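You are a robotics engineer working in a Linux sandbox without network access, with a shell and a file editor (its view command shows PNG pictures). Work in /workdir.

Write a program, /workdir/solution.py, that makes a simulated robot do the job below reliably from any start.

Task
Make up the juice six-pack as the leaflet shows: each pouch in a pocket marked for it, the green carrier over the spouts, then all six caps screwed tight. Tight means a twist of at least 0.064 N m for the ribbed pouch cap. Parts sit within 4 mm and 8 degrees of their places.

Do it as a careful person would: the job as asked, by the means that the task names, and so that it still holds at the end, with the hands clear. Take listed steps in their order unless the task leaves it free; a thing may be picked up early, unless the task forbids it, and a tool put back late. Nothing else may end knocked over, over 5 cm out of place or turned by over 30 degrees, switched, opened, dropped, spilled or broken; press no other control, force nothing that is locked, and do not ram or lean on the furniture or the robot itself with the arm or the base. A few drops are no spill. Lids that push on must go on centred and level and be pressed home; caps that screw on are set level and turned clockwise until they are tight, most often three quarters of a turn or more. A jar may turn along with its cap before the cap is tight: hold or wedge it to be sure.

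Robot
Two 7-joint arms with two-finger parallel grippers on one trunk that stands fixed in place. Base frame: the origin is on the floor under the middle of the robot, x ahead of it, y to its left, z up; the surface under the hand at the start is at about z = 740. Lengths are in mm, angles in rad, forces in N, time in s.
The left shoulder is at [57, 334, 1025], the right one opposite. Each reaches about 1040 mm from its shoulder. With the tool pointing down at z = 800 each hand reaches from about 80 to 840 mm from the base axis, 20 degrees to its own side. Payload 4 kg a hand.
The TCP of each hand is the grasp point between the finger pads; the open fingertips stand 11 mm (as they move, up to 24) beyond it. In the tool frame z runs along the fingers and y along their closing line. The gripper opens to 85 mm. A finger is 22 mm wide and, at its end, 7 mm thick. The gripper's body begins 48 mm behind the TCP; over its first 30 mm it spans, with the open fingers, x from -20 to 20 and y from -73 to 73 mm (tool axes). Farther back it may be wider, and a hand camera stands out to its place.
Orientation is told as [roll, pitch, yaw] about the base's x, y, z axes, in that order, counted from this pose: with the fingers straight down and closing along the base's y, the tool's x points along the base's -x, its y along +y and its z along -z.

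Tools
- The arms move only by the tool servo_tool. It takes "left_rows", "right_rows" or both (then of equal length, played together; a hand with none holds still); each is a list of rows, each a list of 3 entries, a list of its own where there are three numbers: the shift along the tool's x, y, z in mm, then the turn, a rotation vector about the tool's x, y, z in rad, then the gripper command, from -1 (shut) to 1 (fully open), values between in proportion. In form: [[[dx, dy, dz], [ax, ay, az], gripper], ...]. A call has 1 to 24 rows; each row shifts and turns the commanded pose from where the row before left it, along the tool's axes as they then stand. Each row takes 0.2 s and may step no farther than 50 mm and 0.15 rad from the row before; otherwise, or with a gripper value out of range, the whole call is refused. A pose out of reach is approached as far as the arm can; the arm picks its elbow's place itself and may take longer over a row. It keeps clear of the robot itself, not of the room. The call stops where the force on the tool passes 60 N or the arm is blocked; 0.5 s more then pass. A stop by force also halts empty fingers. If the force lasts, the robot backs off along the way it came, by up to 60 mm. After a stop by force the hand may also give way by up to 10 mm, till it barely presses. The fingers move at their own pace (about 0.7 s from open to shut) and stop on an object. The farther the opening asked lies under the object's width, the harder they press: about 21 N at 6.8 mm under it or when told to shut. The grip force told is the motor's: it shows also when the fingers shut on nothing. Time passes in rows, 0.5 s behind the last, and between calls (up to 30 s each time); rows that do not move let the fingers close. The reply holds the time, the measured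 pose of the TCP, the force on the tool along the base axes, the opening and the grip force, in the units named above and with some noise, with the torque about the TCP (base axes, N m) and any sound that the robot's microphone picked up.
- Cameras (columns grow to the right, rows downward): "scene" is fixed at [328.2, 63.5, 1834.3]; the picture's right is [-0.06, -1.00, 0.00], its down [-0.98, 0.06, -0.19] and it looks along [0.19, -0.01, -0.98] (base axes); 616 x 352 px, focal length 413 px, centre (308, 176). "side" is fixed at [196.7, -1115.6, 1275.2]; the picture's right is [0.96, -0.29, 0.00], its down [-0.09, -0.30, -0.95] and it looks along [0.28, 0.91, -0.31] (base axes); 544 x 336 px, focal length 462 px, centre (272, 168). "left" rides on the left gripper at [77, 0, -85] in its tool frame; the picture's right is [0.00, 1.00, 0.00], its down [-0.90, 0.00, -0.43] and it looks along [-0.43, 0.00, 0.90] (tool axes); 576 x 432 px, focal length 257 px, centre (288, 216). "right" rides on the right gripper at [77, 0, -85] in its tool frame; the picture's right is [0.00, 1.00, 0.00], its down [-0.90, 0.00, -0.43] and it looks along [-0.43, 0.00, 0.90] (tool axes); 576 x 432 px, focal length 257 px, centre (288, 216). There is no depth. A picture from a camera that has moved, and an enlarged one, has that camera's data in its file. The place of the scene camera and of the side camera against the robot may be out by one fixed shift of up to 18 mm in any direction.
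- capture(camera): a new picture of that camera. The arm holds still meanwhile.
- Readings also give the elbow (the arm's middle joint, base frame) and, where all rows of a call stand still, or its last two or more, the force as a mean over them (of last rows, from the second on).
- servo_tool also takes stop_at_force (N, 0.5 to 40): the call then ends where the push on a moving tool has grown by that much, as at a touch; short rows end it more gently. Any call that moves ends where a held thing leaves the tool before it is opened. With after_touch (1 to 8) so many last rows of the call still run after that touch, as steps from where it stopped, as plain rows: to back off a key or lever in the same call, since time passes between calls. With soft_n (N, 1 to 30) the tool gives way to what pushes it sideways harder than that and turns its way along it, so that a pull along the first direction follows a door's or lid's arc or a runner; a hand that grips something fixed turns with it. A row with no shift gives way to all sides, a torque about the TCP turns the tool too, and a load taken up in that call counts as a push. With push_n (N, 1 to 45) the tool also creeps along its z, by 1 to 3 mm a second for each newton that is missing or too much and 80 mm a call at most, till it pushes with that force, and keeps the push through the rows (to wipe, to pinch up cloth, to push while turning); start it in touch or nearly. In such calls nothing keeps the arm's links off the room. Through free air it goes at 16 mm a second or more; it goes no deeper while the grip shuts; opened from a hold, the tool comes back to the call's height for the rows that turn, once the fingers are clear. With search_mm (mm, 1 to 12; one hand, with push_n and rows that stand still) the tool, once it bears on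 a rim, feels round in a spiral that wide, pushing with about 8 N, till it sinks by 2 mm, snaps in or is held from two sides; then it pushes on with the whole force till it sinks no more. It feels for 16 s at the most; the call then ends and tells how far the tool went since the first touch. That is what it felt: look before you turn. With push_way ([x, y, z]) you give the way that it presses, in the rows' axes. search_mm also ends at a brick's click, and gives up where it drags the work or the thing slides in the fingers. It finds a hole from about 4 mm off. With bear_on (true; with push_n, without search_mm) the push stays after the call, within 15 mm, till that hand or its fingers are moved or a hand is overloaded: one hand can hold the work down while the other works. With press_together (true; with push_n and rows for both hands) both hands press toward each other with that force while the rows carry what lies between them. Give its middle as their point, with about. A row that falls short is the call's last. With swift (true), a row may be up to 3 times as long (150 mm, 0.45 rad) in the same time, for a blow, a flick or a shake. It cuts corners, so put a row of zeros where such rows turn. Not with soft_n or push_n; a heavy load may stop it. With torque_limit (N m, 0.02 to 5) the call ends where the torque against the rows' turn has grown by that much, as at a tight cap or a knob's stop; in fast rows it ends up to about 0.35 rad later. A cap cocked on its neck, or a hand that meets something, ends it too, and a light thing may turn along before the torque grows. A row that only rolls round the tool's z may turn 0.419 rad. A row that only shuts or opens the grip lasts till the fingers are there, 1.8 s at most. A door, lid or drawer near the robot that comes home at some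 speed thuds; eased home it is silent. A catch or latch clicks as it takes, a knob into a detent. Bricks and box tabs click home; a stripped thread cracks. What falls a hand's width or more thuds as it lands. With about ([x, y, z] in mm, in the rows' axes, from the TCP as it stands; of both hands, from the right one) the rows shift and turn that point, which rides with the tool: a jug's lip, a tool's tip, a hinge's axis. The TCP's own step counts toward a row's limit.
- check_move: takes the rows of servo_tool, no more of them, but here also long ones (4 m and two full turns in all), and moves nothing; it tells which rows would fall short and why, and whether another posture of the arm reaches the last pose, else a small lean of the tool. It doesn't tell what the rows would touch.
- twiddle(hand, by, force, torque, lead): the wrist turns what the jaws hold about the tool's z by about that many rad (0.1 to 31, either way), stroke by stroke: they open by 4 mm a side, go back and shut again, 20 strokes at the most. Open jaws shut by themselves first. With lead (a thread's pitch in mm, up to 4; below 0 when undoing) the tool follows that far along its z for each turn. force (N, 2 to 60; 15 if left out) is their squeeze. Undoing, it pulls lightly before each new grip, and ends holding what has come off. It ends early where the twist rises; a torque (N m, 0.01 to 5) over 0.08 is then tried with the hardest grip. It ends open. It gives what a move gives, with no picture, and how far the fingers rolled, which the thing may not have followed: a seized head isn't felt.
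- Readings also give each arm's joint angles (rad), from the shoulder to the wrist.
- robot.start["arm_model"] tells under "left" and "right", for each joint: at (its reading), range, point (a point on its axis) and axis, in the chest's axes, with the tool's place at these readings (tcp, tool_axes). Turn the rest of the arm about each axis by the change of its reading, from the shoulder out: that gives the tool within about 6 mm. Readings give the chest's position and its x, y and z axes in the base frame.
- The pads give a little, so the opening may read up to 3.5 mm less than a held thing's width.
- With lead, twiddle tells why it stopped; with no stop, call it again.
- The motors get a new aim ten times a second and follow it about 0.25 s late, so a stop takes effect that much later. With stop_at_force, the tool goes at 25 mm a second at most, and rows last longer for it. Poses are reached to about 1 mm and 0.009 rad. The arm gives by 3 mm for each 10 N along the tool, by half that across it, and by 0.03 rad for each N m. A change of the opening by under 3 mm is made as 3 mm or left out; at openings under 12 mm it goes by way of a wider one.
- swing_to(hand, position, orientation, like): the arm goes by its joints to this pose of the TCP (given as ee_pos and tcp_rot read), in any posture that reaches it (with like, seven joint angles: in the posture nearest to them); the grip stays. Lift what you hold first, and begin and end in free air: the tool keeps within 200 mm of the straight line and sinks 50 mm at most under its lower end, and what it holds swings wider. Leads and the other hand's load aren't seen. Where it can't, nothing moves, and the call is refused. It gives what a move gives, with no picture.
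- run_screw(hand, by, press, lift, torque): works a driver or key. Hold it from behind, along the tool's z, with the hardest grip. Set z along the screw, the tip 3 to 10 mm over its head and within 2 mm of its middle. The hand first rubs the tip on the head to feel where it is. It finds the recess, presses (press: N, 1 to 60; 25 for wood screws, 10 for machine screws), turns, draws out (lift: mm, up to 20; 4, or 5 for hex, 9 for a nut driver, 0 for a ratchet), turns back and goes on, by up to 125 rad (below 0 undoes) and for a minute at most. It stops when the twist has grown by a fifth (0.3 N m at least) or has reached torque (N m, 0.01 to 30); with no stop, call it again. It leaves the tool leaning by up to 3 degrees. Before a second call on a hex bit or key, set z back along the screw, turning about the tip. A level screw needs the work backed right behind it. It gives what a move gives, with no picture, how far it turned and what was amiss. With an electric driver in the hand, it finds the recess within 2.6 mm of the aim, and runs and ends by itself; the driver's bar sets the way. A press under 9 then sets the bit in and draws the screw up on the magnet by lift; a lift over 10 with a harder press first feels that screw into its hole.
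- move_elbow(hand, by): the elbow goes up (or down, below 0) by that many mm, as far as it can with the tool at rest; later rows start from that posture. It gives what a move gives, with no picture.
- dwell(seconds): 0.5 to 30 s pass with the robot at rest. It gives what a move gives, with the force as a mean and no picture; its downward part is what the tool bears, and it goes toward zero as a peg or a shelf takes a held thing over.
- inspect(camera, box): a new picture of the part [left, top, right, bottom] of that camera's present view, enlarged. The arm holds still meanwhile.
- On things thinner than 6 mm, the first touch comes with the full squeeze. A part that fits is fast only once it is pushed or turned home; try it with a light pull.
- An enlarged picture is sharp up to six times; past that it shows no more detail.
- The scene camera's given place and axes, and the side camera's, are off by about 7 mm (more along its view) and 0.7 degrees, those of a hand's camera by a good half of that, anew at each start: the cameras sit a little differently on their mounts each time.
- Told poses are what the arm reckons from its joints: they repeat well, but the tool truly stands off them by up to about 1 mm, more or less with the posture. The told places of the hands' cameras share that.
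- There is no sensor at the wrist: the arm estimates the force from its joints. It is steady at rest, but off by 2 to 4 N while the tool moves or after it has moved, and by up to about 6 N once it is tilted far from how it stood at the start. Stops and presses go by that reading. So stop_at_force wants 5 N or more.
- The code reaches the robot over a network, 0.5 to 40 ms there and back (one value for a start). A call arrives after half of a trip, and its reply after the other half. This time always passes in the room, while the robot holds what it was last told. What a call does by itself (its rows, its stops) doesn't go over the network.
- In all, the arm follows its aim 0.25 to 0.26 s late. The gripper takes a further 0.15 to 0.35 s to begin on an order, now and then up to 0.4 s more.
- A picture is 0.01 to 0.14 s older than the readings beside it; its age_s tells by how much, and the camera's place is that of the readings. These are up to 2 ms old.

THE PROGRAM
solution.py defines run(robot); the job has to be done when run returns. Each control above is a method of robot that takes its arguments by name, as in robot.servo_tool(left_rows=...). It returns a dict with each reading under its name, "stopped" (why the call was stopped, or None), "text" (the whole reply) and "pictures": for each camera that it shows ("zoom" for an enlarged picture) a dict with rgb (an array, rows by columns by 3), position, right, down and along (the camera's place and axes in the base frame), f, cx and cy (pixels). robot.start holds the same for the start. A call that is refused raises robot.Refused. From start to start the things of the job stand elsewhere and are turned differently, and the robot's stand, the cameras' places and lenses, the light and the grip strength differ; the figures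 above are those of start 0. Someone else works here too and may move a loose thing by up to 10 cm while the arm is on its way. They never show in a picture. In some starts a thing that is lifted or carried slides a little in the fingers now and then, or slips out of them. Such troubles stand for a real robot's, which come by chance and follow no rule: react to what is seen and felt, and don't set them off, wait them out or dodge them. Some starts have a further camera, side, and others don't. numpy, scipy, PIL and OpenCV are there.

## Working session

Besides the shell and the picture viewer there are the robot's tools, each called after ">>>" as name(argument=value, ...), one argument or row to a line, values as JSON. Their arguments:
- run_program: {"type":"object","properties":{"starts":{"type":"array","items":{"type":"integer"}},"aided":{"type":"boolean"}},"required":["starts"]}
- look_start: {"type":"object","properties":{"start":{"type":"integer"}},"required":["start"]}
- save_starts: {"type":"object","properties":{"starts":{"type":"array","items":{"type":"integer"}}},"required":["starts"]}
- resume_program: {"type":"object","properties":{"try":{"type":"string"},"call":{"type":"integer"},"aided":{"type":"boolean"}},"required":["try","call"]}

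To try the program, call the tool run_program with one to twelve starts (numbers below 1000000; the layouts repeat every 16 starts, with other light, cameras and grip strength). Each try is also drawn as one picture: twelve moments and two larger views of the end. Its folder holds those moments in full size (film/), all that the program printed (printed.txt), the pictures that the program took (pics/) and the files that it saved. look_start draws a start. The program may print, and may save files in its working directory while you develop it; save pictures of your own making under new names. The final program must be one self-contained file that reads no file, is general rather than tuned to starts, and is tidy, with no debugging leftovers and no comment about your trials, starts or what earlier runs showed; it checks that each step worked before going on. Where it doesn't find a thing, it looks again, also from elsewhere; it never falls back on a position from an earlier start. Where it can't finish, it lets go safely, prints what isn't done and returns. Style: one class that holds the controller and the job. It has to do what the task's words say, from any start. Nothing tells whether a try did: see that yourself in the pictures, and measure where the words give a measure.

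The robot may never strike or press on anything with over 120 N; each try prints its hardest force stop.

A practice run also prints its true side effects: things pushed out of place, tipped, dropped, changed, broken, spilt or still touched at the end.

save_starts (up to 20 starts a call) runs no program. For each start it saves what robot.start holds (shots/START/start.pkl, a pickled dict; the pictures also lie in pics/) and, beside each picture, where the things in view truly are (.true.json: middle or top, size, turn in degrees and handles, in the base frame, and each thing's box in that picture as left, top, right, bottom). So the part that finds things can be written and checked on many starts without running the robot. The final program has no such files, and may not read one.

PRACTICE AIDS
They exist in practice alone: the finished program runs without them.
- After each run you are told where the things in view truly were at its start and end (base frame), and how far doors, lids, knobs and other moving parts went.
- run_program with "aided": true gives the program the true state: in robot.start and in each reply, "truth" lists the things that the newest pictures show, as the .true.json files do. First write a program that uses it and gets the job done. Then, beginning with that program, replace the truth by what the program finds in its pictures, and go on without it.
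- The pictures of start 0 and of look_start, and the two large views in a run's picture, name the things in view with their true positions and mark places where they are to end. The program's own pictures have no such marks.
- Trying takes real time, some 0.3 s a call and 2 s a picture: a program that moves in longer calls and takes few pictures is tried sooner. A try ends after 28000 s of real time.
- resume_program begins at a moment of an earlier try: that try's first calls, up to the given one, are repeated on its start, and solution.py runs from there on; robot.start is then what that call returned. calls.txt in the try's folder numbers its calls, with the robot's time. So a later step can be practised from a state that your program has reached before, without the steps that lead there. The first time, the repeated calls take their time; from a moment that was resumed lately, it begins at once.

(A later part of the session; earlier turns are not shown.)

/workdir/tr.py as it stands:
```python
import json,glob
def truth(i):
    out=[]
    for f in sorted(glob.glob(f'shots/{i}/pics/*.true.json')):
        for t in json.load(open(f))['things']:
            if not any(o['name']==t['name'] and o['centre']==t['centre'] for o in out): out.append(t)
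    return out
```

>>> run_program(
  starts=[0],
  aided=true,
)

```text
start 0: the program ran to its end; ended at 5 s after 11 calls; force stops 0; side effects: none; picture: runs/002_start0/film.png
truly, at the start (base frame, mm): pouch jig middle [639.0, 88.0, 762.0], turned -83.0 degrees; uncapped kale pouch middle [585.0, -270.0, 806.0], turned -87.0 degrees; uncapped kale pouch middle [655.0, -270.0, 806.0], turned -92.0 degrees; uncapped kale pouch middle [725.0, -271.0, 806.0], turned -89.0 degrees; uncapped carrot pouch middle [585.0, -150.0, 806.0], turned -93.0 degrees; uncapped carrot pouch middle [655.0, -150.0, 806.0], turned -88.0 degrees; uncapped carrot pouch middle [725.0, -151.0, 806.0], turned -90.0 degrees; pouch carrier middle [676.0, 333.0, 761.0], turned -89.0 degrees; ribbed pouch cap middle [488.0, 54.0, 749.0], turned -126.0 degrees; ribbed pouch cap middle [464.0, 231.0, 749.0], turned 114.0 degrees; ribbed pouch cap middle [513.0, 319.0, 749.0], turned -79.0 degrees; ribbed pouch cap middle [392.0, 360.0, 749.0], turned -148.0 degrees; ribbed pouch cap middle [482.0, 157.0, 749.0], turned 132.0 degrees; ribbed pouch cap middle [342.0, 246.0, 749.0], turned -44.0 degrees; pouch tray middle [655.0, -210.0, 748.0], turned -90.0 degrees; cheese potato middle [523.0, -426.0, 764.0], turned 1.0 degrees
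truly, at the end (base frame, mm): pouch jig middle [639.0, 88.0, 762.0], turned -83.0 degrees; uncapped kale pouch middle [585.0, -270.0, 806.0], turned -87.0 degrees; uncapped kale pouch middle [655.0, -270.0, 806.0], turned -92.0 degrees; uncapped kale pouch middle [725.0, -271.0, 806.0], turned -89.0 degrees; uncapped carrot pouch middle [585.0, -150.0, 806.0], turned -93.0 degrees; uncapped carrot pouch middle [655.0, -150.0, 806.0], turned -88.0 degrees; uncapped carrot pouch middle [725.0, -151.0, 806.0], turned -90.0 degrees; pouch carrier middle [676.0, 333.0, 761.0], turned -89.0 degrees; ribbed pouch cap middle [488.0, 54.0, 749.0], turned -126.0 degrees; ribbed pouch cap middle [464.0, 231.0, 749.0], turned 114.0 degrees; ribbed pouch cap middle [513.0, 319.0, 749.0], turned -79.0 degrees; ribbed pouch cap middle [392.0, 360.0, 749.0], turned -148.0 degrees; ribbed pouch cap middle [482.0, 157.0, 749.0], turned 132.0 degrees; ribbed pouch cap middle [342.0, 246.0, 749.0], turned -44.0 degrees; pouch tray middle [655.0, -210.0, 748.0], turned -90.0 degrees; cheese potato middle [523.0, -426.0, 764.0], turned 1.0 degrees
]
right_opening: 85.2
right_finger_force: 0.0
right_joint angles: [-0.148, 0.543, -0.799, 1.365, 0.384, 1.395, 2.496]
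right_elbow: [269.9, -369.0, 1386.9]
left joints allow a turn about the tool's z of: [1.047, -6.283]
chest position: [0.1, 0.0, 1024.9]
chest axes: [[1.0, 0.0, 0.0], [0.0, 1.0, 0.0], [0.0, 0.0, 1.0]]
dict_keys(['stopped', 'text', 'time', 'left_ee_pos', 'left_tcp_rot', 'left_force', 'left_moment', 'left_opening', 'left_finger_force', 'left_joint angles', 'left_elbow', 'right_ee_pos', 'right_tcp_rot', 'right_force', 'right_moment', 'right_opening', 'right_finger_force', 'right_joint angles', 'right_elbow', "left joints allow a turn about the tool's z of", 'chest position', 'chest axes', 'truth', 'pictures']) dict_keys([])
taken
{'position': array([ 451.8,  260.3, 1037.3]), 'right': array([-0.0032,  1.    ,  0.0011]), 'down': array([0.588 , 0.0009, 0.8088]), 'along': array([ 0.8088,  0.0033, -0.588 ]), 'f': 393.4, 'cx': 288.0, 'cy': 177.7, 'age_s': 0.115, 'rgb': (432, 576, 3)}
time: 2.9
left_ee_pos: [560.8, 329.9, 900.4]
left_tcp_rot: [-0.002, -0.007, 0.0]
left_force: [0.9, -2.0, 0.5]
left_moment: [0.27, 0.01, -0.08]
left_opening: 85.2
left_finger_force: 0.1
left_joint angles: [-0.546, 0.81, -0.997, 1.52, 0.71, 1.197, 2.574]
left_elbow: [313.1, 494.0, 1319.0]
right_ee_pos: [513.7, -177.9, 1024.4]
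right_tcp_rot: [0.0, 0.002, -0.002]
right_force: [0.3, -0.7, 0.8]
right_moment: [0.12, 0.1, -0.07]
right_opening: 85.2
right_finger_force: 0.1
right_joint angles: [-0.148, 0.543, -0.799, 1.365, 0.386, 1.393, 2.496]
right_elbow: [269.9, -369.0, 1386.9]
left joints allow a turn about the tool's z of: [0.698, -6.283]
chest position: [0.2, 0.0, 1024.9]
chest axes: [[1.0, 0.0, -0.0001], [0.0, 1.0, 0.0], [0.0001, 0.0, 1.0]]
time: 5.2
left_ee_pos: [560.4, 330.1, 900.2]
left_tcp_rot: [0.002, -0.009, 0.0]
left_force: [-0.9, -4.1, -1.2]
left_moment: [0.48, -0.15, -0.21]
left_opening: 85.2
left_finger_force: 0.1
left_joint angles: [-0.545, 0.808, -0.993, 1.524, 0.712, 1.194, 2.569]
left_elbow: [311.9, 493.0, 1320.1]
right_ee_pos: [499.8, -209.0, 900.3]
right_tcp_rot: [0.005, -0.597, -0.004]
right_force: [1.3, 0.0, 1.4]
right_moment: [0.14, 0.35, -0.25]
right_opening: 85.2
right_finger_force: 0.0
right_joint angles: [-0.091, 0.393, -0.649, 2.269, 1.63, 0.48, 1.194]
right_elbow: [215.9, -351.0, 1415.0]
right joints allow a turn about the tool's z of: [4.189, -1.745]
chest position: [0.1, 0.0, 1024.9]
chest axes: [[1.0, 0.0, 0.0], [0.0, 1.0, 0.0], [0.0, 0.0, 1.0]]
```

```bash
cd /workdir; ls -R runs/002_start0 | head -50; cat runs/002_start0/calls.txt; python3 -c "
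import cv2,glob,numpy as np
fs=sorted(glob.glob('runs/002_start0/pics/*.png'))
for f in fs: print(f,cv2.imread(f).shape)
"
```

```text
runs/002_start0:
calls.txt
film
film.png
pics
printed.txt
solution.py

runs/002_start0/film:
00_0s.png
01_0s.png
02_0s.png
03_5s.png
04_5s.png
05_5s.png
06_5s.png
07_5s.png
08_5s.png
09_5s.png
10_5s.png
11_5s.png

runs/002_start0/pics:
000_left.json
000_left.png
000_right.json
000_right.png
000_scene.json
000_scene.png
000_side.json
000_side.png
001_zoom.json
001_zoom.png
003_left.json
003_left.png
004_zoom.json
004_zoom.png
006_left.json
006_left.png
009_right.json
009_right.png
010_zoom.json
010_zoom.png
011_zoom.json
011_zoom.png
012_zoom.json
012_zoom.png
1 0.1 s inspect
2 1.5 s servo_tool
3 1.5 s capture
4 1.5 s inspect
5 2.9 s servo_tool
6 2.9 s capture
7 5.2 s servo_tool
8 5.2 s capture
9 5.2 s inspect
10 5.2 s inspect
11 5.3 s inspect
runs/002_start0/pics/000_left.png (432, 576, 3)
runs/002_start0/pics/000_right.png (432, 576, 3)
runs/002_start0/pics/000_scene.png (352, 616, 3)
runs/002_start0/pics/000_side.png (336, 544, 3)
runs/002_start0/pics/001_zoom.png (336, 544, 3)
runs/002_start0/pics/003_left.png (432, 576, 3)
runs/002_start0/pics/004_zoom.png (432, 576, 3)
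runs/002_start0/pics/006_left.png (432, 576, 3)
runs/002_start0/pics/009_right.png (432, 576, 3)
runs/002_start0/pics/010_zoom.png (432, 576, 3)
runs/002_start0/pics/011_zoom.png (336, 544, 3)
runs/002_start0/pics/012_zoom.png (336, 544, 3)
```

```bash
cd /workdir; python3 -c "
import cv2,glob,numpy as np
d='runs/002_start0/pics/'
L=lambda n,rot=False: (lambda im: cv2.copyMakeBorder(im[::-1,::-1] if rot else im,0,432-im.shape[0],0,576-im.shape[1],cv2.BORDER_CONSTANT))(cv2.imread(d+n+'.png'))
g=np.vstack([np.hstack([L('004_zoom',1),L('006_left',1)]),np.hstack([L('009_right',1),L('010_zoom',1)]),np.hstack([L('011_zoom'),L('012_zoom')])])
cv2.imwrite('v/a.png',g)
"
```

```text
(no output)
```

View /workdir/v/a.png

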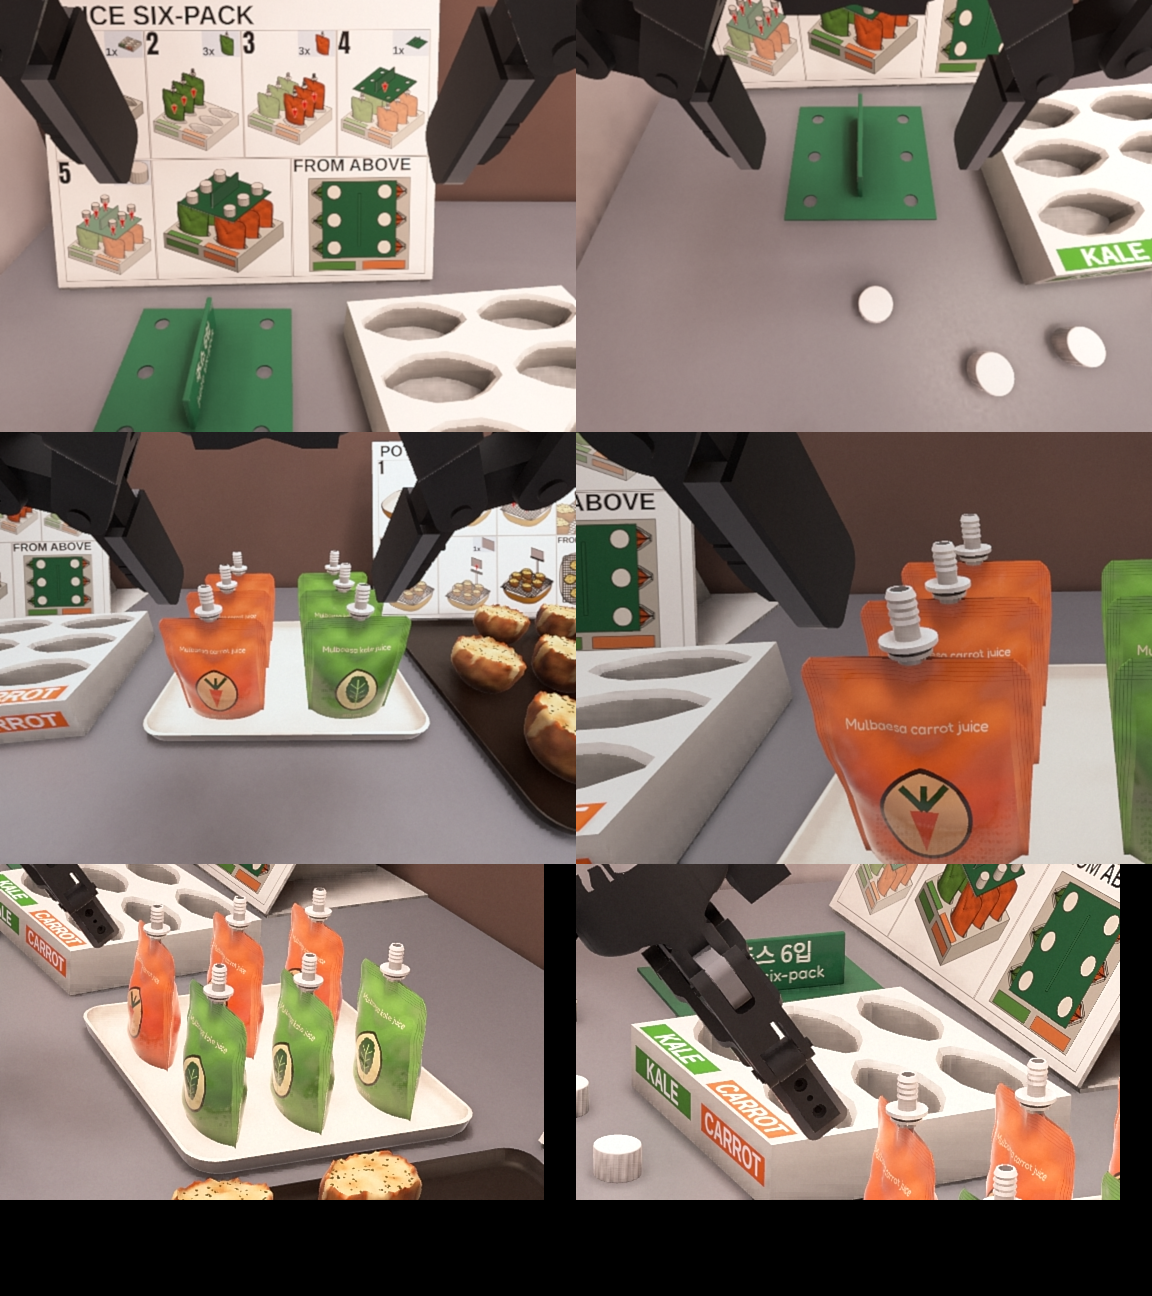

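```bash
cd /workdir; cat > lib0.py <<'E'
import numpy as np, cv2, pickle
from scipy.spatial.transform import Rotation as Rot
R0=np.diag([-1.,1.,-1.])
def rot_of(rpy): return Rot.from_euler('xyz',rpy).as_matrix()@R0
def ori(yaw,tilt=0): return rot_of([0,-np.radians(tilt),np.radians(yaw)])
class X:
    def __init__(s,robot):
        s.r=robot; s.last=robot.start; s.n=0; s.shots=[]
    def pose(s,h): return np.array(s.last[h+'_ee_pos'],float), rot_of(s.last[h+'_tcp_rot'])
    def move(s,h,p,R,g=1,step=45,**kw):
        p0,Ra=s.pose(h); p=np.array(p,float)
        rv=Rot.from_matrix(Ra.T@R).as_rotvec()
        n=max(1,int(np.ceil(max(np.linalg.norm(p-p0)/step,np.linalg.norm(rv)/0.14))))
        rows=[];Rc=Ra
        for i in range(n):
            rows.append([list(map(float,Rc.T@(p-p0)/n)),list(map(float,rv/n)),g]); Rc=Rc@Rot.from_rotvec(rv/n).as_matrix()
        for i in range(0,n,24):
            s.last=s.r.servo_tool(**{h+'_rows':rows[i:i+24]},**kw)
        s.show(h,'move')
        return s.last
    def show(s,h,tag=''):
        L=s.last
        print(tag,h,'t',L['time'],L[h+'_ee_pos'],L[h+'_tcp_rot'],'F',L[h+'_force'],'M',L[h+'_moment'],'op',L[h+'_opening'],L[h+'_finger_force'],'q',L[h+'_joint angles'],L['stopped'], ' | '.join(l for l in L['text'].split('\n') if not l.startswith(('left','right','time','chest'))))
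    def grip(s,h,g,n=1):
        s.last=s.r.servo_tool(**{h+'_rows':[[[0,0,0],[0,0,0],g]]*n}); s.show(h,'grip')
    def shot(s,h,tag,box=None):
        r=s.r.capture(camera=h) if box is None else s.r.inspect(camera=h,box=box)
        pic=r['pictures'][h if box is None else 'zoom']
        s.shots.append(dict(tag=tag,cam=h,pic=pic,read={k:v for k,v in s.last.items() if k not in('pictures',)},reply={k:v for k,v in r.items() if k!='pictures'}))
        return r
    def save(s): pickle.dump(s.shots,open('shots.pkl','wb'))
E
cat lib0.py > solution.py; cat >> solution.py <<'E'
def run(robot):
    x=X(robot)
    try:
        x.move('right',[450,-350,1020],ori(0))
        x.shot('left','f85')
        for g in (0,-1,1):
            x.grip('left',g); x.shot('left',f'f{g}')
        for yaw in (0,60,120,180):
            c=np.array([600,110,0]); d=np.array([np.cos(np.radians(yaw)),np.sin(np.radians(yaw)),0])
            x.move('left',c+[0,0,920]+d*20,ori(yaw)); x.shot('left',f'jig{yaw}')
        for yaw in (180,120,60,0):
            c=np.array([640,320,0]); d=np.array([np.cos(np.radians(yaw)),np.sin(np.radians(yaw)),0])
            x.move('left',c+[0,0,880]+d*20,ori(yaw)); x.shot('left',f'car{yaw}')
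        x.move('left',[520,300,830],ori(0,35)); x.shot('left','carlow')
        x.move('left',[520,130,860],ori(-20,35)); x.shot('left','jiglow')
        x.move('left',[450,350,1020],ori(0))
        for yaw in (0,-60,-120,-180):
            c=np.array([620,-210,0]); d=np.array([np.cos(np.radians(yaw)),np.sin(np.radians(yaw)),0])
            x.move('right',c+[0,0,960]+d*20,ori(yaw)); x.shot('right',f'tray{yaw}')
        x.move('right',[600,-210,960],ori(-90))
        x.move('right',[520,-150,940],ori(0))
        x.move('right',[530,-150,860],ori(0,30)); x.shot('right','near')
        x.shot('right','nearz',[228,180,348,300])
        x.move('right',[540,-150,860],ori(0,45)); x.shot('right','near2')
        x.shot('right','near2z',[228,180,348,300])
    finally:
        x.save()
E
```

```text
(no output)
```

>>> run_program(
  starts=[0],
  aided=true,
)

```text
start 0: the program ran to its end; ended at 50 s after 45 calls; force stops 0; side effects: none; picture: runs/003_start0/film.png
truly, at the start (base frame, mm): pouch jig middle [639.0, 88.0, 762.0], turned -83.0 degrees; uncapped kale pouch middle [585.0, -270.0, 806.0], turned -87.0 degrees; uncapped kale pouch middle [655.0, -270.0, 806.0], turned -92.0 degrees; uncapped kale pouch middle [725.0, -271.0, 806.0], turned -89.0 degrees; uncapped carrot pouch middle [585.0, -150.0, 806.0], turned -93.0 degrees; uncapped carrot pouch middle [655.0, -150.0, 806.0], turned -88.0 degrees; uncapped carrot pouch middle [725.0, -151.0, 806.0], turned -90.0 degrees; pouch carrier middle [676.0, 333.0, 761.0], turned -89.0 degrees; ribbed pouch cap middle [488.0, 54.0, 749.0], turned -126.0 degrees; ribbed pouch cap middle [464.0, 231.0, 749.0], turned 114.0 degrees; ribbed pouch cap middle [513.0, 319.0, 749.0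], turned -79.0 degrees; ribbed pouch cap middle [392.0, 360.0, 749.0], turned -148.0 degrees; ribbed pouch cap middle [482.0, 157.0, 749.0], turned 132.0 degrees; ribbed pouch cap middle [342.0, 246.0, 749.0], turned -44.0 degrees; pouch tray middle [655.0, -210.0, 748.0], turned -90.0 degrees; cheese potato middle [523.0, -426.0, 764.0], turned 1.0 degrees
truly, at the end (base frame, mm): pouch jig middle [639.0, 88.0, 762.0], turned -83.0 degrees; uncapped kale pouch middle [585.0, -270.0, 806.0], turned -87.0 degrees; uncapped kale pouch middle [655.0, -270.0, 806.0], turned -92.0 degrees; uncapped kale pouch middle [725.0, -271.0, 806.0], turned -89.0 degrees; uncapped carrot pouch middle [585.0, -150.0, 806.0], turned -93.0 degrees; uncapped carrot pouch middle [655.0, -150.0, 806.0], turned -88.0 degrees; uncapped carrot pouch middle [725.0, -151.0, 806.0], turned -90.0 degrees; pouch carrier middle [676.0, 333.0, 761.0], turned -89.0 degrees; ribbed pouch cap middle [488.0, 54.0, 749.0], turned -126.0 degrees; ribbed pouch cap middle [464.0, 231.0, 749.0], turned 114.0 degrees; ribbed pouch cap middle [513.0, 319.0, 749.0], turned -79.0 degrees; ribbed pouch cap middle [392.0, 360.0, 749.0], turned -148.0 degrees; ribbed pouch cap middle [482.0, 157.0, 749.0], turned 132.0 degrees; ribbed pouch cap middle [342.0, 246.0, 749.0], turned -44.0 degrees; pouch tray middle [655.0, -210.0, 748.0], turned -90.0 degrees; cheese potato middle [523.0, -426.0, 764.0], turned 1.0 degrees
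 0.754, -0.227, 1.318, 0.169, 1.089, -0.136] None 
move left t 19.2 [630.3, 337.8, 879.8] [-0.002, 0.002, 2.089] F [-1.1, -1.6, -0.4] M [0.16, -0.16, -0.16] op 85.2 0.1 q [-0.269, 0.819, -0.501, 1.265, 0.393, 1.15, 0.798] None 
move left t 21.4 [650.2, 337.0, 880.1] [0.002, 0.0, 1.049] F [-0.5, -2.5, -2.0] M [0.24, -0.12, -0.31] op 85.2 0.1 q [-0.335, 0.918, -0.717, 1.164, 0.581, 1.258, 1.742] None 
move left t 23.6 [660.2, 320.3, 880.0] [-0.002, 0.0, 0.0] F [-1.7, -2.3, -1.9] M [0.57, -0.28, 0.0] op 85.2 0.0 q [-0.365, 1.011, -0.935, 1.112, 0.771, 1.353, 2.676] None 
move left t 26.3 [520.0, 299.6, 830.6] [0.005, -0.613, -0.002] F [-0.6, -3.3, -1.4] M [0.02, -0.31, 0.21] op 85.2 0.1 q [-0.546, 0.761, -0.932, 2.36, 2.166, 0.749, 1.028] None 
move left t 28.4 [519.9, 130.5, 858.9] [-0.002, -0.612, -0.347] F [0.7, -2.6, -0.2] M [0.31, -0.04, 0.09] op 85.2 0.1 q [-0.232, 0.717, -0.965, 2.213, 1.948, 0.646, 1.285] None 
move left t 30.8 [450.0, 349.0, 1021.3] [-0.005, 0.0, 0.0] F [0.1, -2.0, 0.3] M [0.36, -0.08, -0.18] op 85.2 0.1 q [-0.935, 0.667, -1.51, 1.656, 0.665, 1.464, 2.501] None 
move right t 33.3 [640.3, -210.9, 961.0] [0.0, 0.002, -0.002] F [-0.1, -0.5, 2.2] M [0.21, 0.0, -0.12] op 85.2 0.0 q [-0.087, 0.838, -0.693, 1.014, 0.499, 1.438, 2.648] None 
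move right t 35.5 [629.6, -227.0, 960.0] [-0.002, -0.002, -1.044] F [0.3, -0.2, 2.2] M [0.14, 0.14, -0.14] op 85.2 0.1 q [-0.038, 0.757, -0.468, 1.089, 0.325, 1.363, 1.714] None 
move right t 37.6 [609.8, -227.1, 960.1] [0.007, 0.003, -2.092] F [-1.0, 0.6, 2.3] M [0.1, 0.11, -0.08] op 85.2 0.1 q [0.065, 0.668, -0.23, 1.199, 0.15, 1.283, 0.761] None 
move right t 40.5 [600.3, -209.5, 959.1] [-0.005, -0.002, 3.14] F [-0.3, 0.7, 1.5] M [0.17, 0.17, -0.14] op 85.2 0.0 q [0.222, 0.646, 0.014, 1.223, -0.016, 1.274, -0.206] None 
move right t 43.5 [600.3, -209.6, 960.8] [0.0, 0.0, -1.569] F [0.0, 0.2, 0.9] M [0.18, -0.1, -0.18] op 85.2 0.1 q [0.03, 0.674, -0.36, 1.213, 0.23, 1.293, 1.194] None 
move right t 46.4 [520.1, -150.2, 939.6] [0.0, -0.002, -0.002] F [-0.1, -0.9, 2.4] M [0.15, 0.02, -0.03] op 85.2 0.1 q [-0.077, 0.653, -0.764, 1.484, 0.469, 1.192, 2.381] None 
move right t 48.3 [530.1, -149.4, 860.5] [0.004, -0.522, -0.002] F [0.5, 1.2, 2.0] M [-0.06, 0.3, -0.25] op 85.2 0.0 q [0.344, 0.506, -0.23, 2.091, 1.356, 0.368, 1.367] None 
move right t 49.8 [539.6, -150.1, 859.4] [-0.005, -0.78, 0.003] F [-0.4, 1.0, 1.2] M [0.0, 0.26, -0.27] op 85.2 0.0 q [0.401, 0.59, -0.267, 2.267, 2.169, 0.674, 0.487] None
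```

```bash
cd /workdir; cat > ut.py <<'E'
import cv2,numpy as np,pickle
def sheet(ims,path,cols=2,scale=1,tags=None):
    h=max(i.shape[0] for i in ims); w=max(i.shape[1] for i in ims); out=[]
    for k,im in enumerate(ims):
        if im.ndim==2: im=np.dstack([im]*3)
        im=cv2.copyMakeBorder(np.ascontiguousarray(im).astype(np.uint8),0,h-im.shape[0],0,w-im.shape[1],cv2.BORDER_CONSTANT)
        if scale!=1: im=cv2.resize(im,None,fx=scale,fy=scale,interpolation=cv2.INTER_AREA if scale<1 else cv2.INTER_CUBIC)
        if tags: cv2.putText(im,str(tags[k]),(4,16),0,0.5,(255,255,0),1)
        out.append(im)
    while len(out)%cols: out.append(np.zeros_like(out[0]))
    cv2.imwrite(path,np.vstack([np.hstack(out[i:i+cols]) for i in range(0,len(out),cols)])[...,::-1])
def load(run): return pickle.load(open(f'runs/{run}/shots.pkl','rb'))
E
python3 -c "
from ut import *
S=load('003_start0'); print([s['tag'] for s in S])
D={s['tag']:s for s in S}
t=['f-1','jig0','jig120','car0','tray0','tray-120','near','nearz','near2z']
sheet([D[k]['pic']['rgb'] for k in t],'v/a.png',3,0.85,t)
print(D['near']['reply'].keys()); print(D['near']['reply']['truth'][:2])
"
```

```text
['f85', 'f0', 'f-1', 'f1', 'jig0', 'jig60', 'jig120', 'jig180', 'car180', 'car120', 'car60', 'car0', 'carlow', 'jiglow', 'tray0', 'tray-60', 'tray-120', 'tray-180', 'near', 'nearz', 'near2', 'near2z']
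dict_keys(['stopped', 'text', 'taken', 'truth'])
[{'name': 'pouch jig', 'centre': [639.0, 88.0, 762.0], 'size': [212.0, 194.0, 44.0], 'yaw': -83.0, 'tilt': 0, 'foot_top_z': [740.0, 784.0]}, {'name': 'uncapped kale pouch', 'centre': [585.0, -270.0, 806.0], 'size': [88.0, 36.0, 124.0], 'yaw': -87.0, 'tilt': 0, 'foot_top_z': [744.0, 868.0]}]
```

View /workdir/v/a.png

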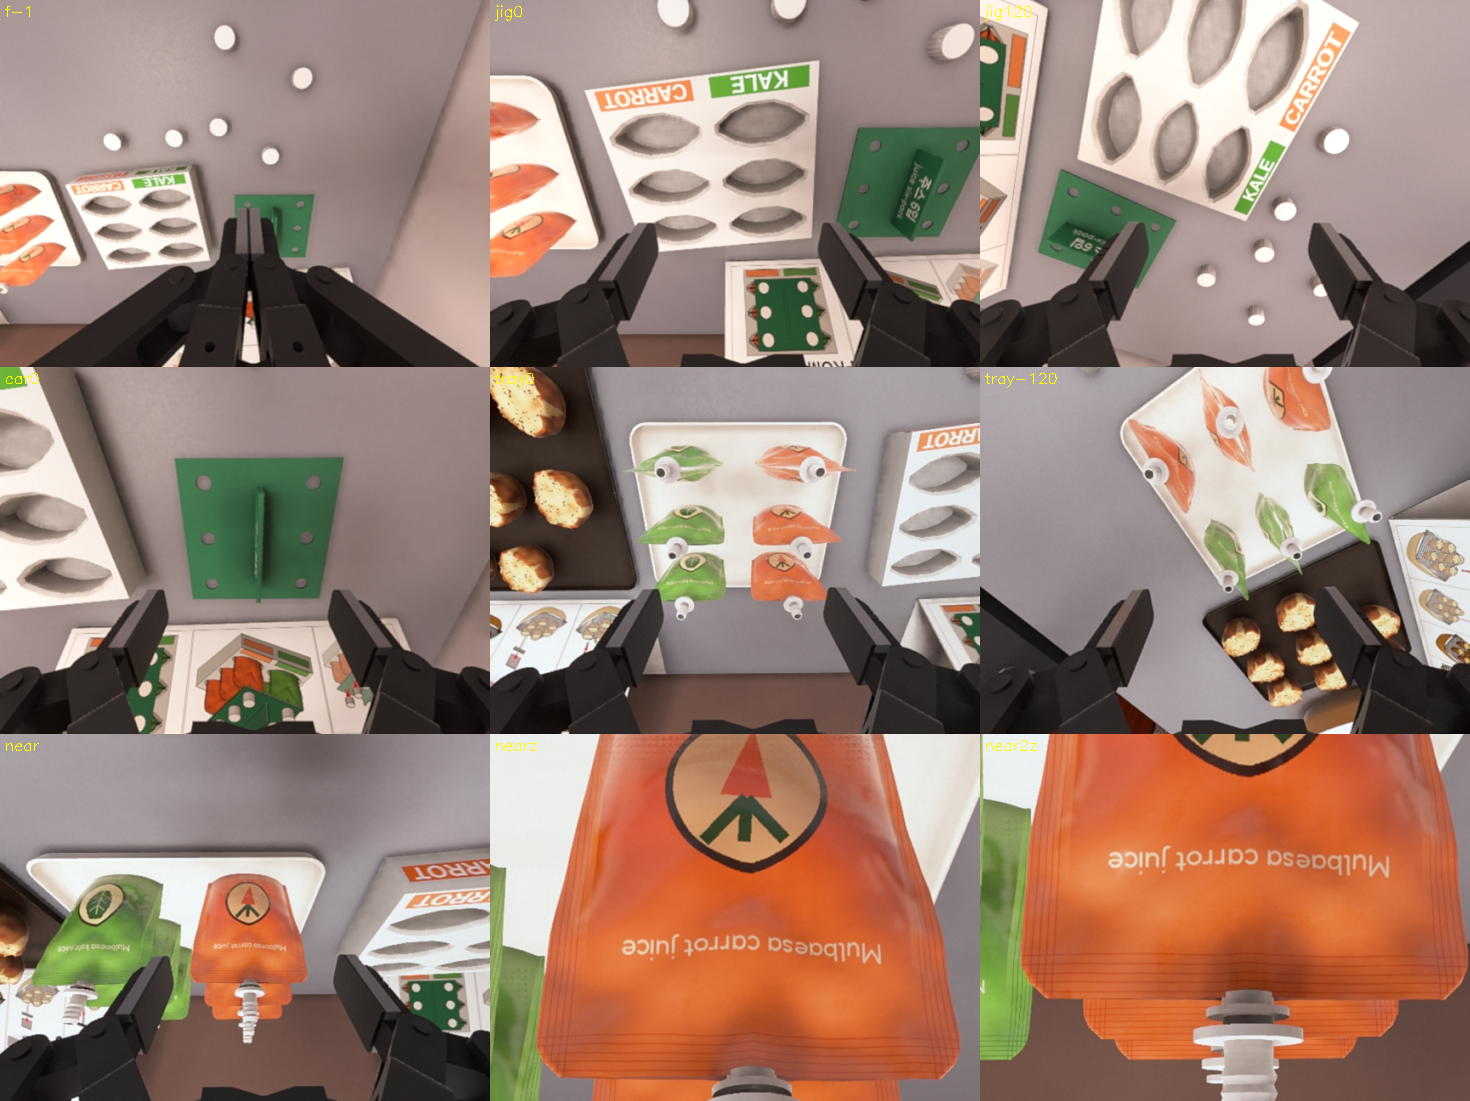

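```bash
cd /workdir; cat >> ut.py <<'E'
from scipy.spatial.transform import Rotation as Rot
from scipy.optimize import least_squares
from scipy import ndimage as ndi
def cam(pic,m=np.zeros(6)):
    A=np.array([pic['right'],pic['down'],pic['along']]).T
    u,_,vt=np.linalg.svd(A); A=u@vt
    return np.array(pic['position'])+A@m[:3], A@Rot.from_rotvec(m[3:6]).as_matrix()
def proj(pic,P,m=np.zeros(6)):
    c,A=cam(pic,m); q=(np.asarray(P,float)-c)@A
    return q[...,:2]/q[...,2:]*pic['f']+[pic['cx']-.5,pic['cy']-.5]
def back(pic,uv,z,m=np.zeros(6)):
    c,A=cam(pic,m); uv=np.asarray(uv,float)
    d=np.concatenate([(uv-[pic['cx']-.5,pic['cy']-.5])/pic['f'],np.ones(uv.shape[:-1]+(1,))],-1)@A.T
    return c+d*((z-c[2])/d[...,2:])
def rect(pic,c,yaw,z,half,res,m=np.zeros(6)):
    a=np.radians(yaw); ex=np.array([np.cos(a),np.sin(a),0]); ey=np.array([-np.sin(a),np.cos(a),0])
    xs=np.arange(-half[0],half[0]+1e-6,res); ys=np.arange(half[1],-half[1]-1e-6,-res)
    P=np.array([c[0],c[1],z])+xs[None,:,None]*ex+ys[:,None,None]*ey
    uv=proj(pic,P,m).astype(np.float32)
    return cv2.remap(pic['rgb'],uv[...,0],uv[...,1],cv2.INTER_CUBIC)
E
cat > cal0.py <<'E'
from ut import *
S=load('003_start0'); D={s['tag']:s for s in S}
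obs=[]
for t in ['car180','car120','car60','car0','jig0']:
    pic=D[t]['pic']; im=pic['rgb'].astype(float)
    g=(im[...,1]-0.5*(im[...,0]+im[...,2]))/(im.sum(2)/3+10)
    green=g>0.2
    holes=ndi.binary_fill_holes(green)&~green
    lab,n=ndi.label(holes)
    for k in range(1,n+1):
        mk=lab==k
        if mk.sum()<25: continue
        mk2=ndi.binary_dilation(mk,iterations=3); ring=ndi.binary_dilation(mk2,iterations=2)&~mk2
        w=np.clip((np.median(g[ring])-g)/(np.median(g[ring])-np.median(g[mk])),0,1)*mk2
        w=np.clip((w-0.15)/0.7,0,1)
        cy,cx=ndi.center_of_mass(w); P=back(pic,[cx,cy],741)
        a=np.radians(-89); q=np.array([[np.cos(a),np.sin(a)],[-np.sin(a),np.cos(a)]])@(P[:2]-[676,333])
        if abs(abs(q[0])-50)<10 and min(abs(q[1]-k) for k in(-56,0,56))<12: obs.append((t,(int(q[0]>0),int(round(q[1]/56))+1),np.array([cx,cy])))
print(len(obs))
def res(v):
    m=v[:6]; H=v[6:18].reshape(2,3,2); z=v[18]
    return np.concatenate([proj(D[t]['pic'],[*H[k],z],m)-uv for t,k,uv in obs]+[m[:3]/4*0.1,m[3:]/0.007*0.1,[(z-741)*1]])
H0=np.array([[[676+56*(j-1),333-100*(i-.5)] for j in range(3)] for i in range(2)],float)
r=least_squares(res,np.r_[np.zeros(6),H0.ravel(),741]); print(r.x[:3],np.degrees(r.x[3:6]),r.x[18],np.sqrt(np.mean(r.fun**2)))
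H=r.x[6:18].reshape(2,3,2); print(H, H.mean((0,1)), np.linalg.norm(H[0]-H[1],axis=1), np.linalg.norm(np.diff(H,axis=1),axis=2))
m=r.x[:6]; np.save('mL.npy',m)
ims=[rect(D['jig0']['pic'],[639,88],-83,784,(125,115),0.4,m),rect(D['jig180']['pic'],[639,88],-83,784,(125,115),0.4,m),rect(D['car0']['pic'],[676,333],-89,742,(125,115),0.4,m),rect(D['car120']['pic'],[676,333],-89,742,(125,115),0.4,m)]
for im in ims:
    for k in range(-120,121,20):
        x=int((k+125)/0.4); y=int((115-k)/0.4)
        im[::4,x]=(0,0,255) if k else (255,0,0)
        if 0<=y<im.shape[0]: im[y,::4]=(0,0,255) if k else (255,0,0)
sheet(ims,'v/a.png',2)
E
python3 cal0.py
```

```text
27
[-2.53844416 -0.27024539  6.32442314] [ 0.00647648  0.20405066 -0.26837077] 741.0091379838436 0.6146802978622266
[[[617.17620859 385.41312425]
  [675.20569095 386.13126704]
  [733.418554   386.8664189 ]]

 [[618.27794208 279.57042652]
  [676.24960195 280.25776853]
  [734.25873785 280.97885505]]] [675.7644559  333.20297671] [105.84843164 105.87864485 105.89089709] [[58.03392587 58.21750486]
 [57.97573447 58.01361749]]
```

View /workdir/v/a.png

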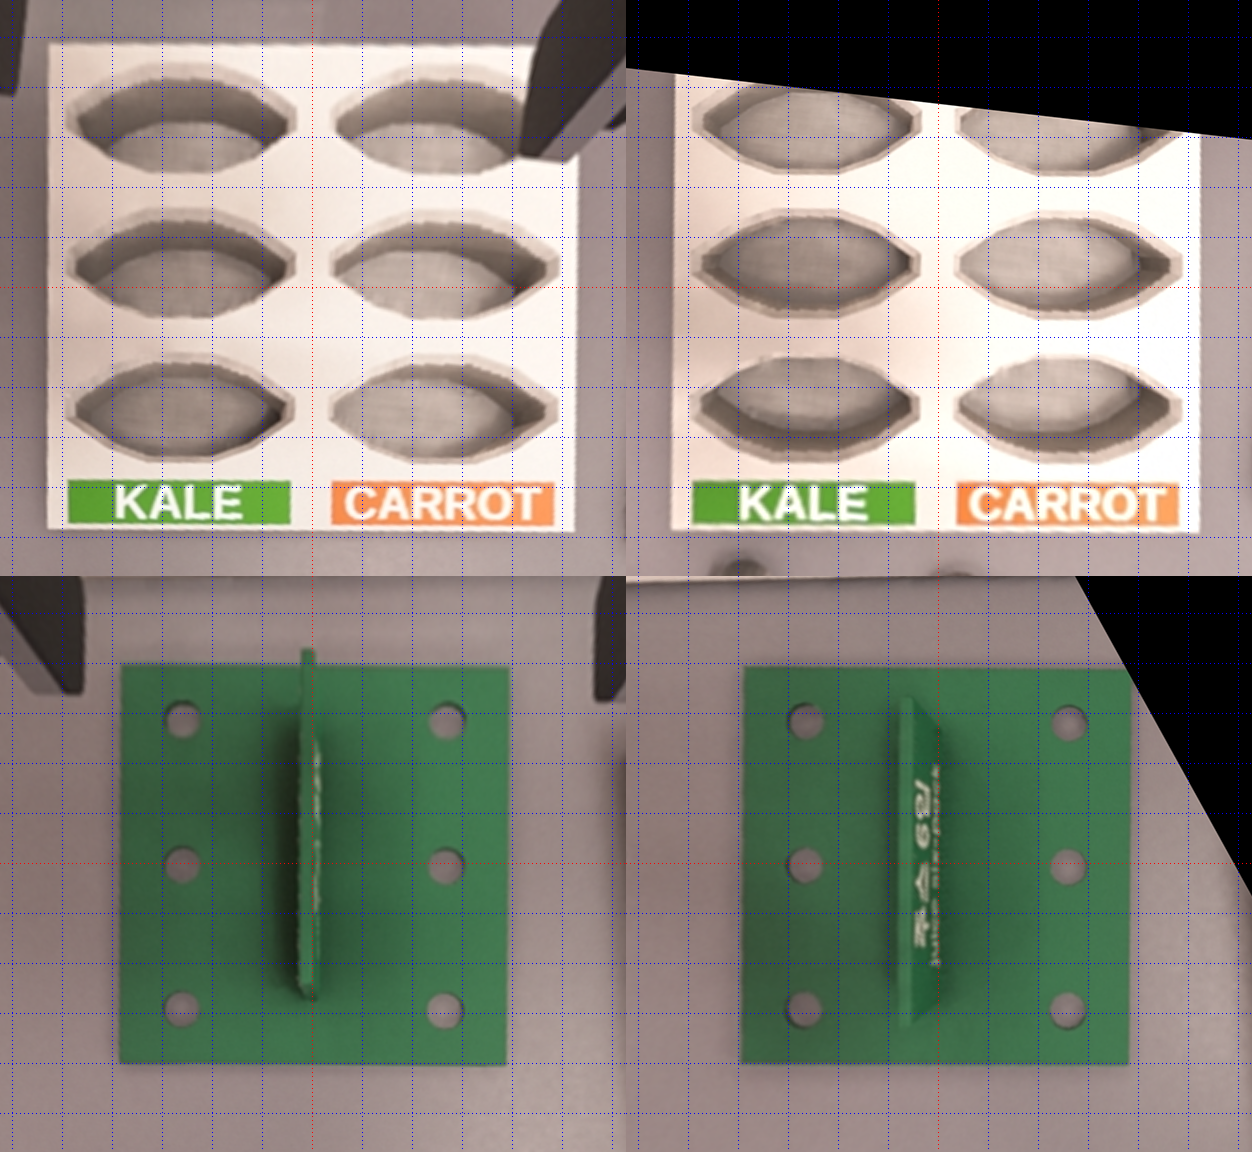

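```bash
cd /workdir; cat > cal1.py <<'E'
from ut import *
from tr import truth
S=load('003_start0'); D={s['tag']:s for s in S}
T=[t for t in truth(0) if 'uncapped' in t['name']]
obs=[]; crops=[]
for t in ['tray0','tray-60','tray-120','tray-180']:
    pic=D[t]['pic']; im=pic['rgb'].astype(float)
    for k,p in enumerate(T):
        uv=proj(pic,[*p['centre'][:2],868])
        if not(20<uv[0]<556 and 15<uv[1]<300): continue
        u,v=np.round(uv).astype(int)
        g=im.max(2); b=ndi.gaussian_filter(g,5)-ndi.gaussian_filter(g,2)
        w=b[v-12:v+13,u-12:u+13]; j,i=np.unravel_index(w.argmax(),w.shape); u+=i-12; v+=j-12
        if v<10: continue
        w=g[v-8:v+9,u-8:u+9]; mk=w<(w[7:10,7:10].mean()+np.percentile(w,80))/2; lab,_=ndi.label(mk); mk=lab==lab[8,8]
        cy,cx=ndi.center_of_mass(mk)
        if mk[0].any() or mk[-1].any() or mk[:,0].any() or mk[:,-1].any(): continue
        obs.append((t,k,np.array([u-8+cx,v-8+cy])))
print(len(obs))
def res(v):
    m=v[:6]; H=v[6:18].reshape(6,2)
    return np.concatenate([proj(D[t]['pic'],[*H[k],868],m)-uv for t,k,uv in obs]+[m[:3]/4*0.3,m[3:]/0.007*0.3,(H-H0).ravel()*0.1])
H0=np.array([p['centre'][:2] for p in T])
r=least_squares(res,np.r_[np.zeros(6),H0.ravel()],loss='soft_l1'); print(r.x[:3],np.degrees(r.x[3:6]),np.sqrt(np.mean(r.fun**2)))
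H=r.x[6:].reshape(6,2); print(np.round(H-H0,1)); m=r.x[:6]; np.save('mR.npy',m)
def vert(pic,c,yaw,ys,zs,m):
    a=np.radians(yaw); ex=np.array([np.cos(a),np.sin(a),0])
    P=np.array([c[0],c[1],0])+ys[None,:,None]*ex+zs[:,None,None]*np.array([0,0,1])
    uv=proj(pic,P,m).astype(np.float32)
    return cv2.remap(pic['rgb'],uv[...,0],uv[...,1],cv2.INTER_CUBIC)
k=[i for i,p in enumerate(T) if p['centre'][:2]==[585,-150]][0]
ims=[]
for t,res_,hw,z0,z1 in (('near2',0.25,60,735,875),('near2z',0.08,20,830,875)):
    ys=np.arange(-hw,hw,res_); zs=np.arange(z1,z0,-res_)
    im=vert(D[t]['pic'],H[k],-93,ys,zs,m)
    st=10 if hw>30 else 5
    for y in range(-hw,hw,st): im[::4,int((y+hw)/res_)]=(0,0,255)
    for z in range(z0+st-z0%st,z1,st):
        im[int((z1-z)/res_),::4]=(0,0,255); cv2.putText(im,str(z),(0,int((z1-z)/res_)),0,0.4,(255,255,255),1)
    ims.append(im)
z=cv2.imread('runs/002_start0/pics/010_zoom.png')[::-1,::-1,::-1]
ims.append(cv2.resize(np.ascontiguousarray(z[130:255,280:390]),None,fx=4.4,fy=4.4,interpolation=cv2.INTER_CUBIC))
sheet(ims,'v/a.png',3)
E
python3 cal1.py
```

```text
19
[-5.46329704  1.64049679  4.19043538] [-0.06807124  0.379774    0.24589525] 0.36027760255409896
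[[-0.  -0.1]
 [ 0.3 -0.2]
 [ 1.   0.7]
 [ 0.   1.1]
 [ 0.6  0.1]
 [ 1.7  1.3]]
```

View /workdir/v/a.png

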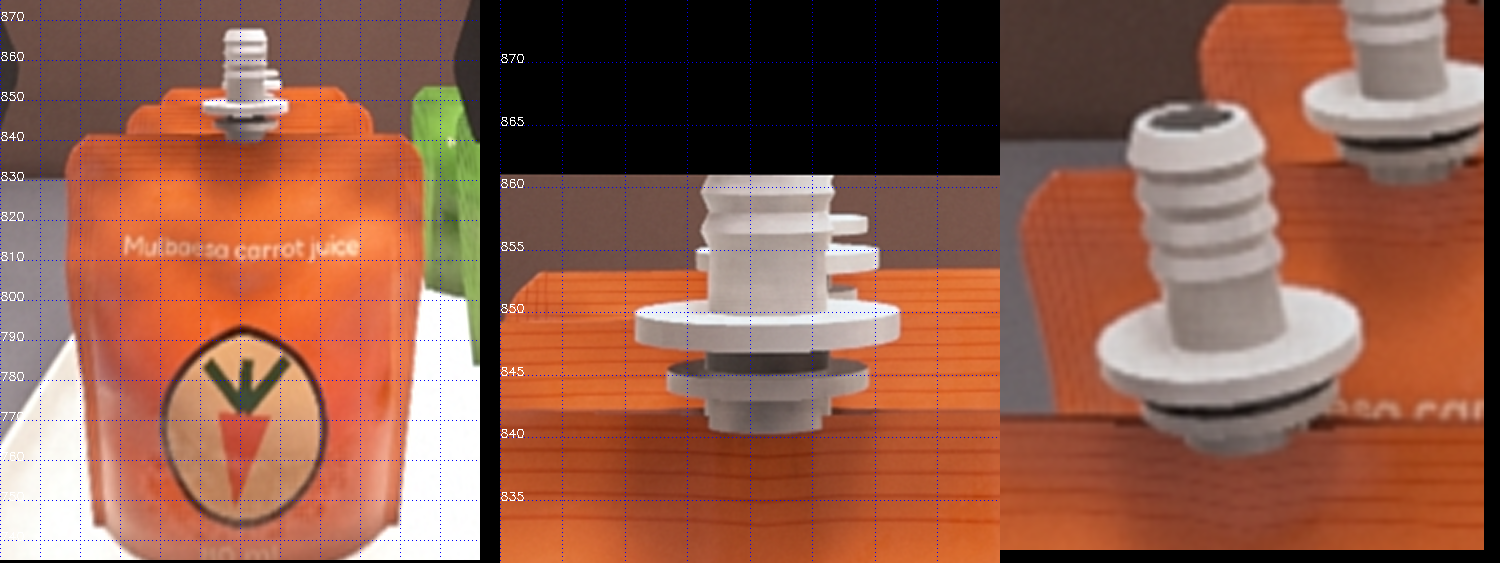

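```bash
cd /workdir; cat >> lib0.py <<'E'
def lean(a,t):
    a=np.radians(a);t=np.radians(t)
    z=np.array([np.sin(t)*np.cos(a),np.sin(t)*np.sin(a),-np.cos(t)]); x=np.array([np.cos(t)*np.cos(a),np.cos(t)*np.sin(a),np.sin(t)])
    return np.array([x,np.cross(z,x),z]).T
def G(w): return float(np.clip(w/42.5-1,-1,1))
def things(r,name): return [t for t in r['truth'] if name in t['name']]
def tshow(r,name): print('   TRUTH',[(t['name'].split()[1],t['centre'],t['yaw'],t['tilt']) for t in things(r,name)])
E
cat lib0.py > solution.py; cat >> solution.py <<'E'
def run(robot):
    x=X(robot); h='right'
    T=robot.start
    jig=things(T,'jig')[0]; a=np.radians(jig['yaw']); ex=np.array([np.cos(a),np.sin(a),0]); ey=np.array([-np.sin(a),np.cos(a),0]); J=np.array(jig['centre'][:2]+[0])
    try:
        x.move('left',[420,400,1030],ori(90))
        x.move(h,[500,-250,1030],ori(-90))
        x.move(h,[560,-250,1000],lean(0,15))
        for i in range(2): x.grip(h,1)
        for i in range(3): x.move(h,[560,-250,1000],lean(0,15))
        for i in range(3): x.last=robot.servo_tool(right_rows=[[[0,0.5,0],[0,0,0],1]]); x.show(h,'nudge')
        for name,col in (('kale',-53),('carrot',53)):
            P=sorted(things(T,name),key=lambda t:t['centre'][0])
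            for p,row in zip(P,(67,9,-49)):
                tilt=30; az=15
                R=lean(az,tilt); c=np.array(p['centre'][:2]+[0])
                off=np.array([-4,0,24.]); zt=851+3.5
                up=np.array([0,0,1.])
                x.move(h,c+up*900-R@off,R,G(30)); x.shot(h,'pre')
                x.move(h,c+up*zt-R@off,R,G(30),step=15)
                x.shot(h,'at')
                x.grip(h,-1); x.shot(h,'shut')
                x.move(h,c+up*(zt+135)-R@off,R,-1,step=25); r=x.shot(h,'lift'); tshow(r,name)
                R2=lean(az+jig['yaw']-p['yaw'],tilt); q=J+ex*col+ey*row
                x.move(h,q+up*(zt+135)-R2@off,R2,-1,step=35)
                x.move(h,q+up*(zt+50)-R2@off,R2,-1,step=25); r=x.shot(h,'over'); tshow(r,name); print(q)
                x.move(h,q+up*(zt-10)-R2@off,R2,-1,step=5,stop_at_force=7); r=x.shot(h,'in'); tshow(r,name)
                print('tip',x.pose(h)[0]+x.pose(h)[1]@off)
                x.grip(h,G(30))
                x.move(h,q+up*900-R2@off,R2,G(30),step=25); r=x.shot(h,'done'); tshow(r,name)
    finally:
        x.save()
E
```

```text
(no output)
```

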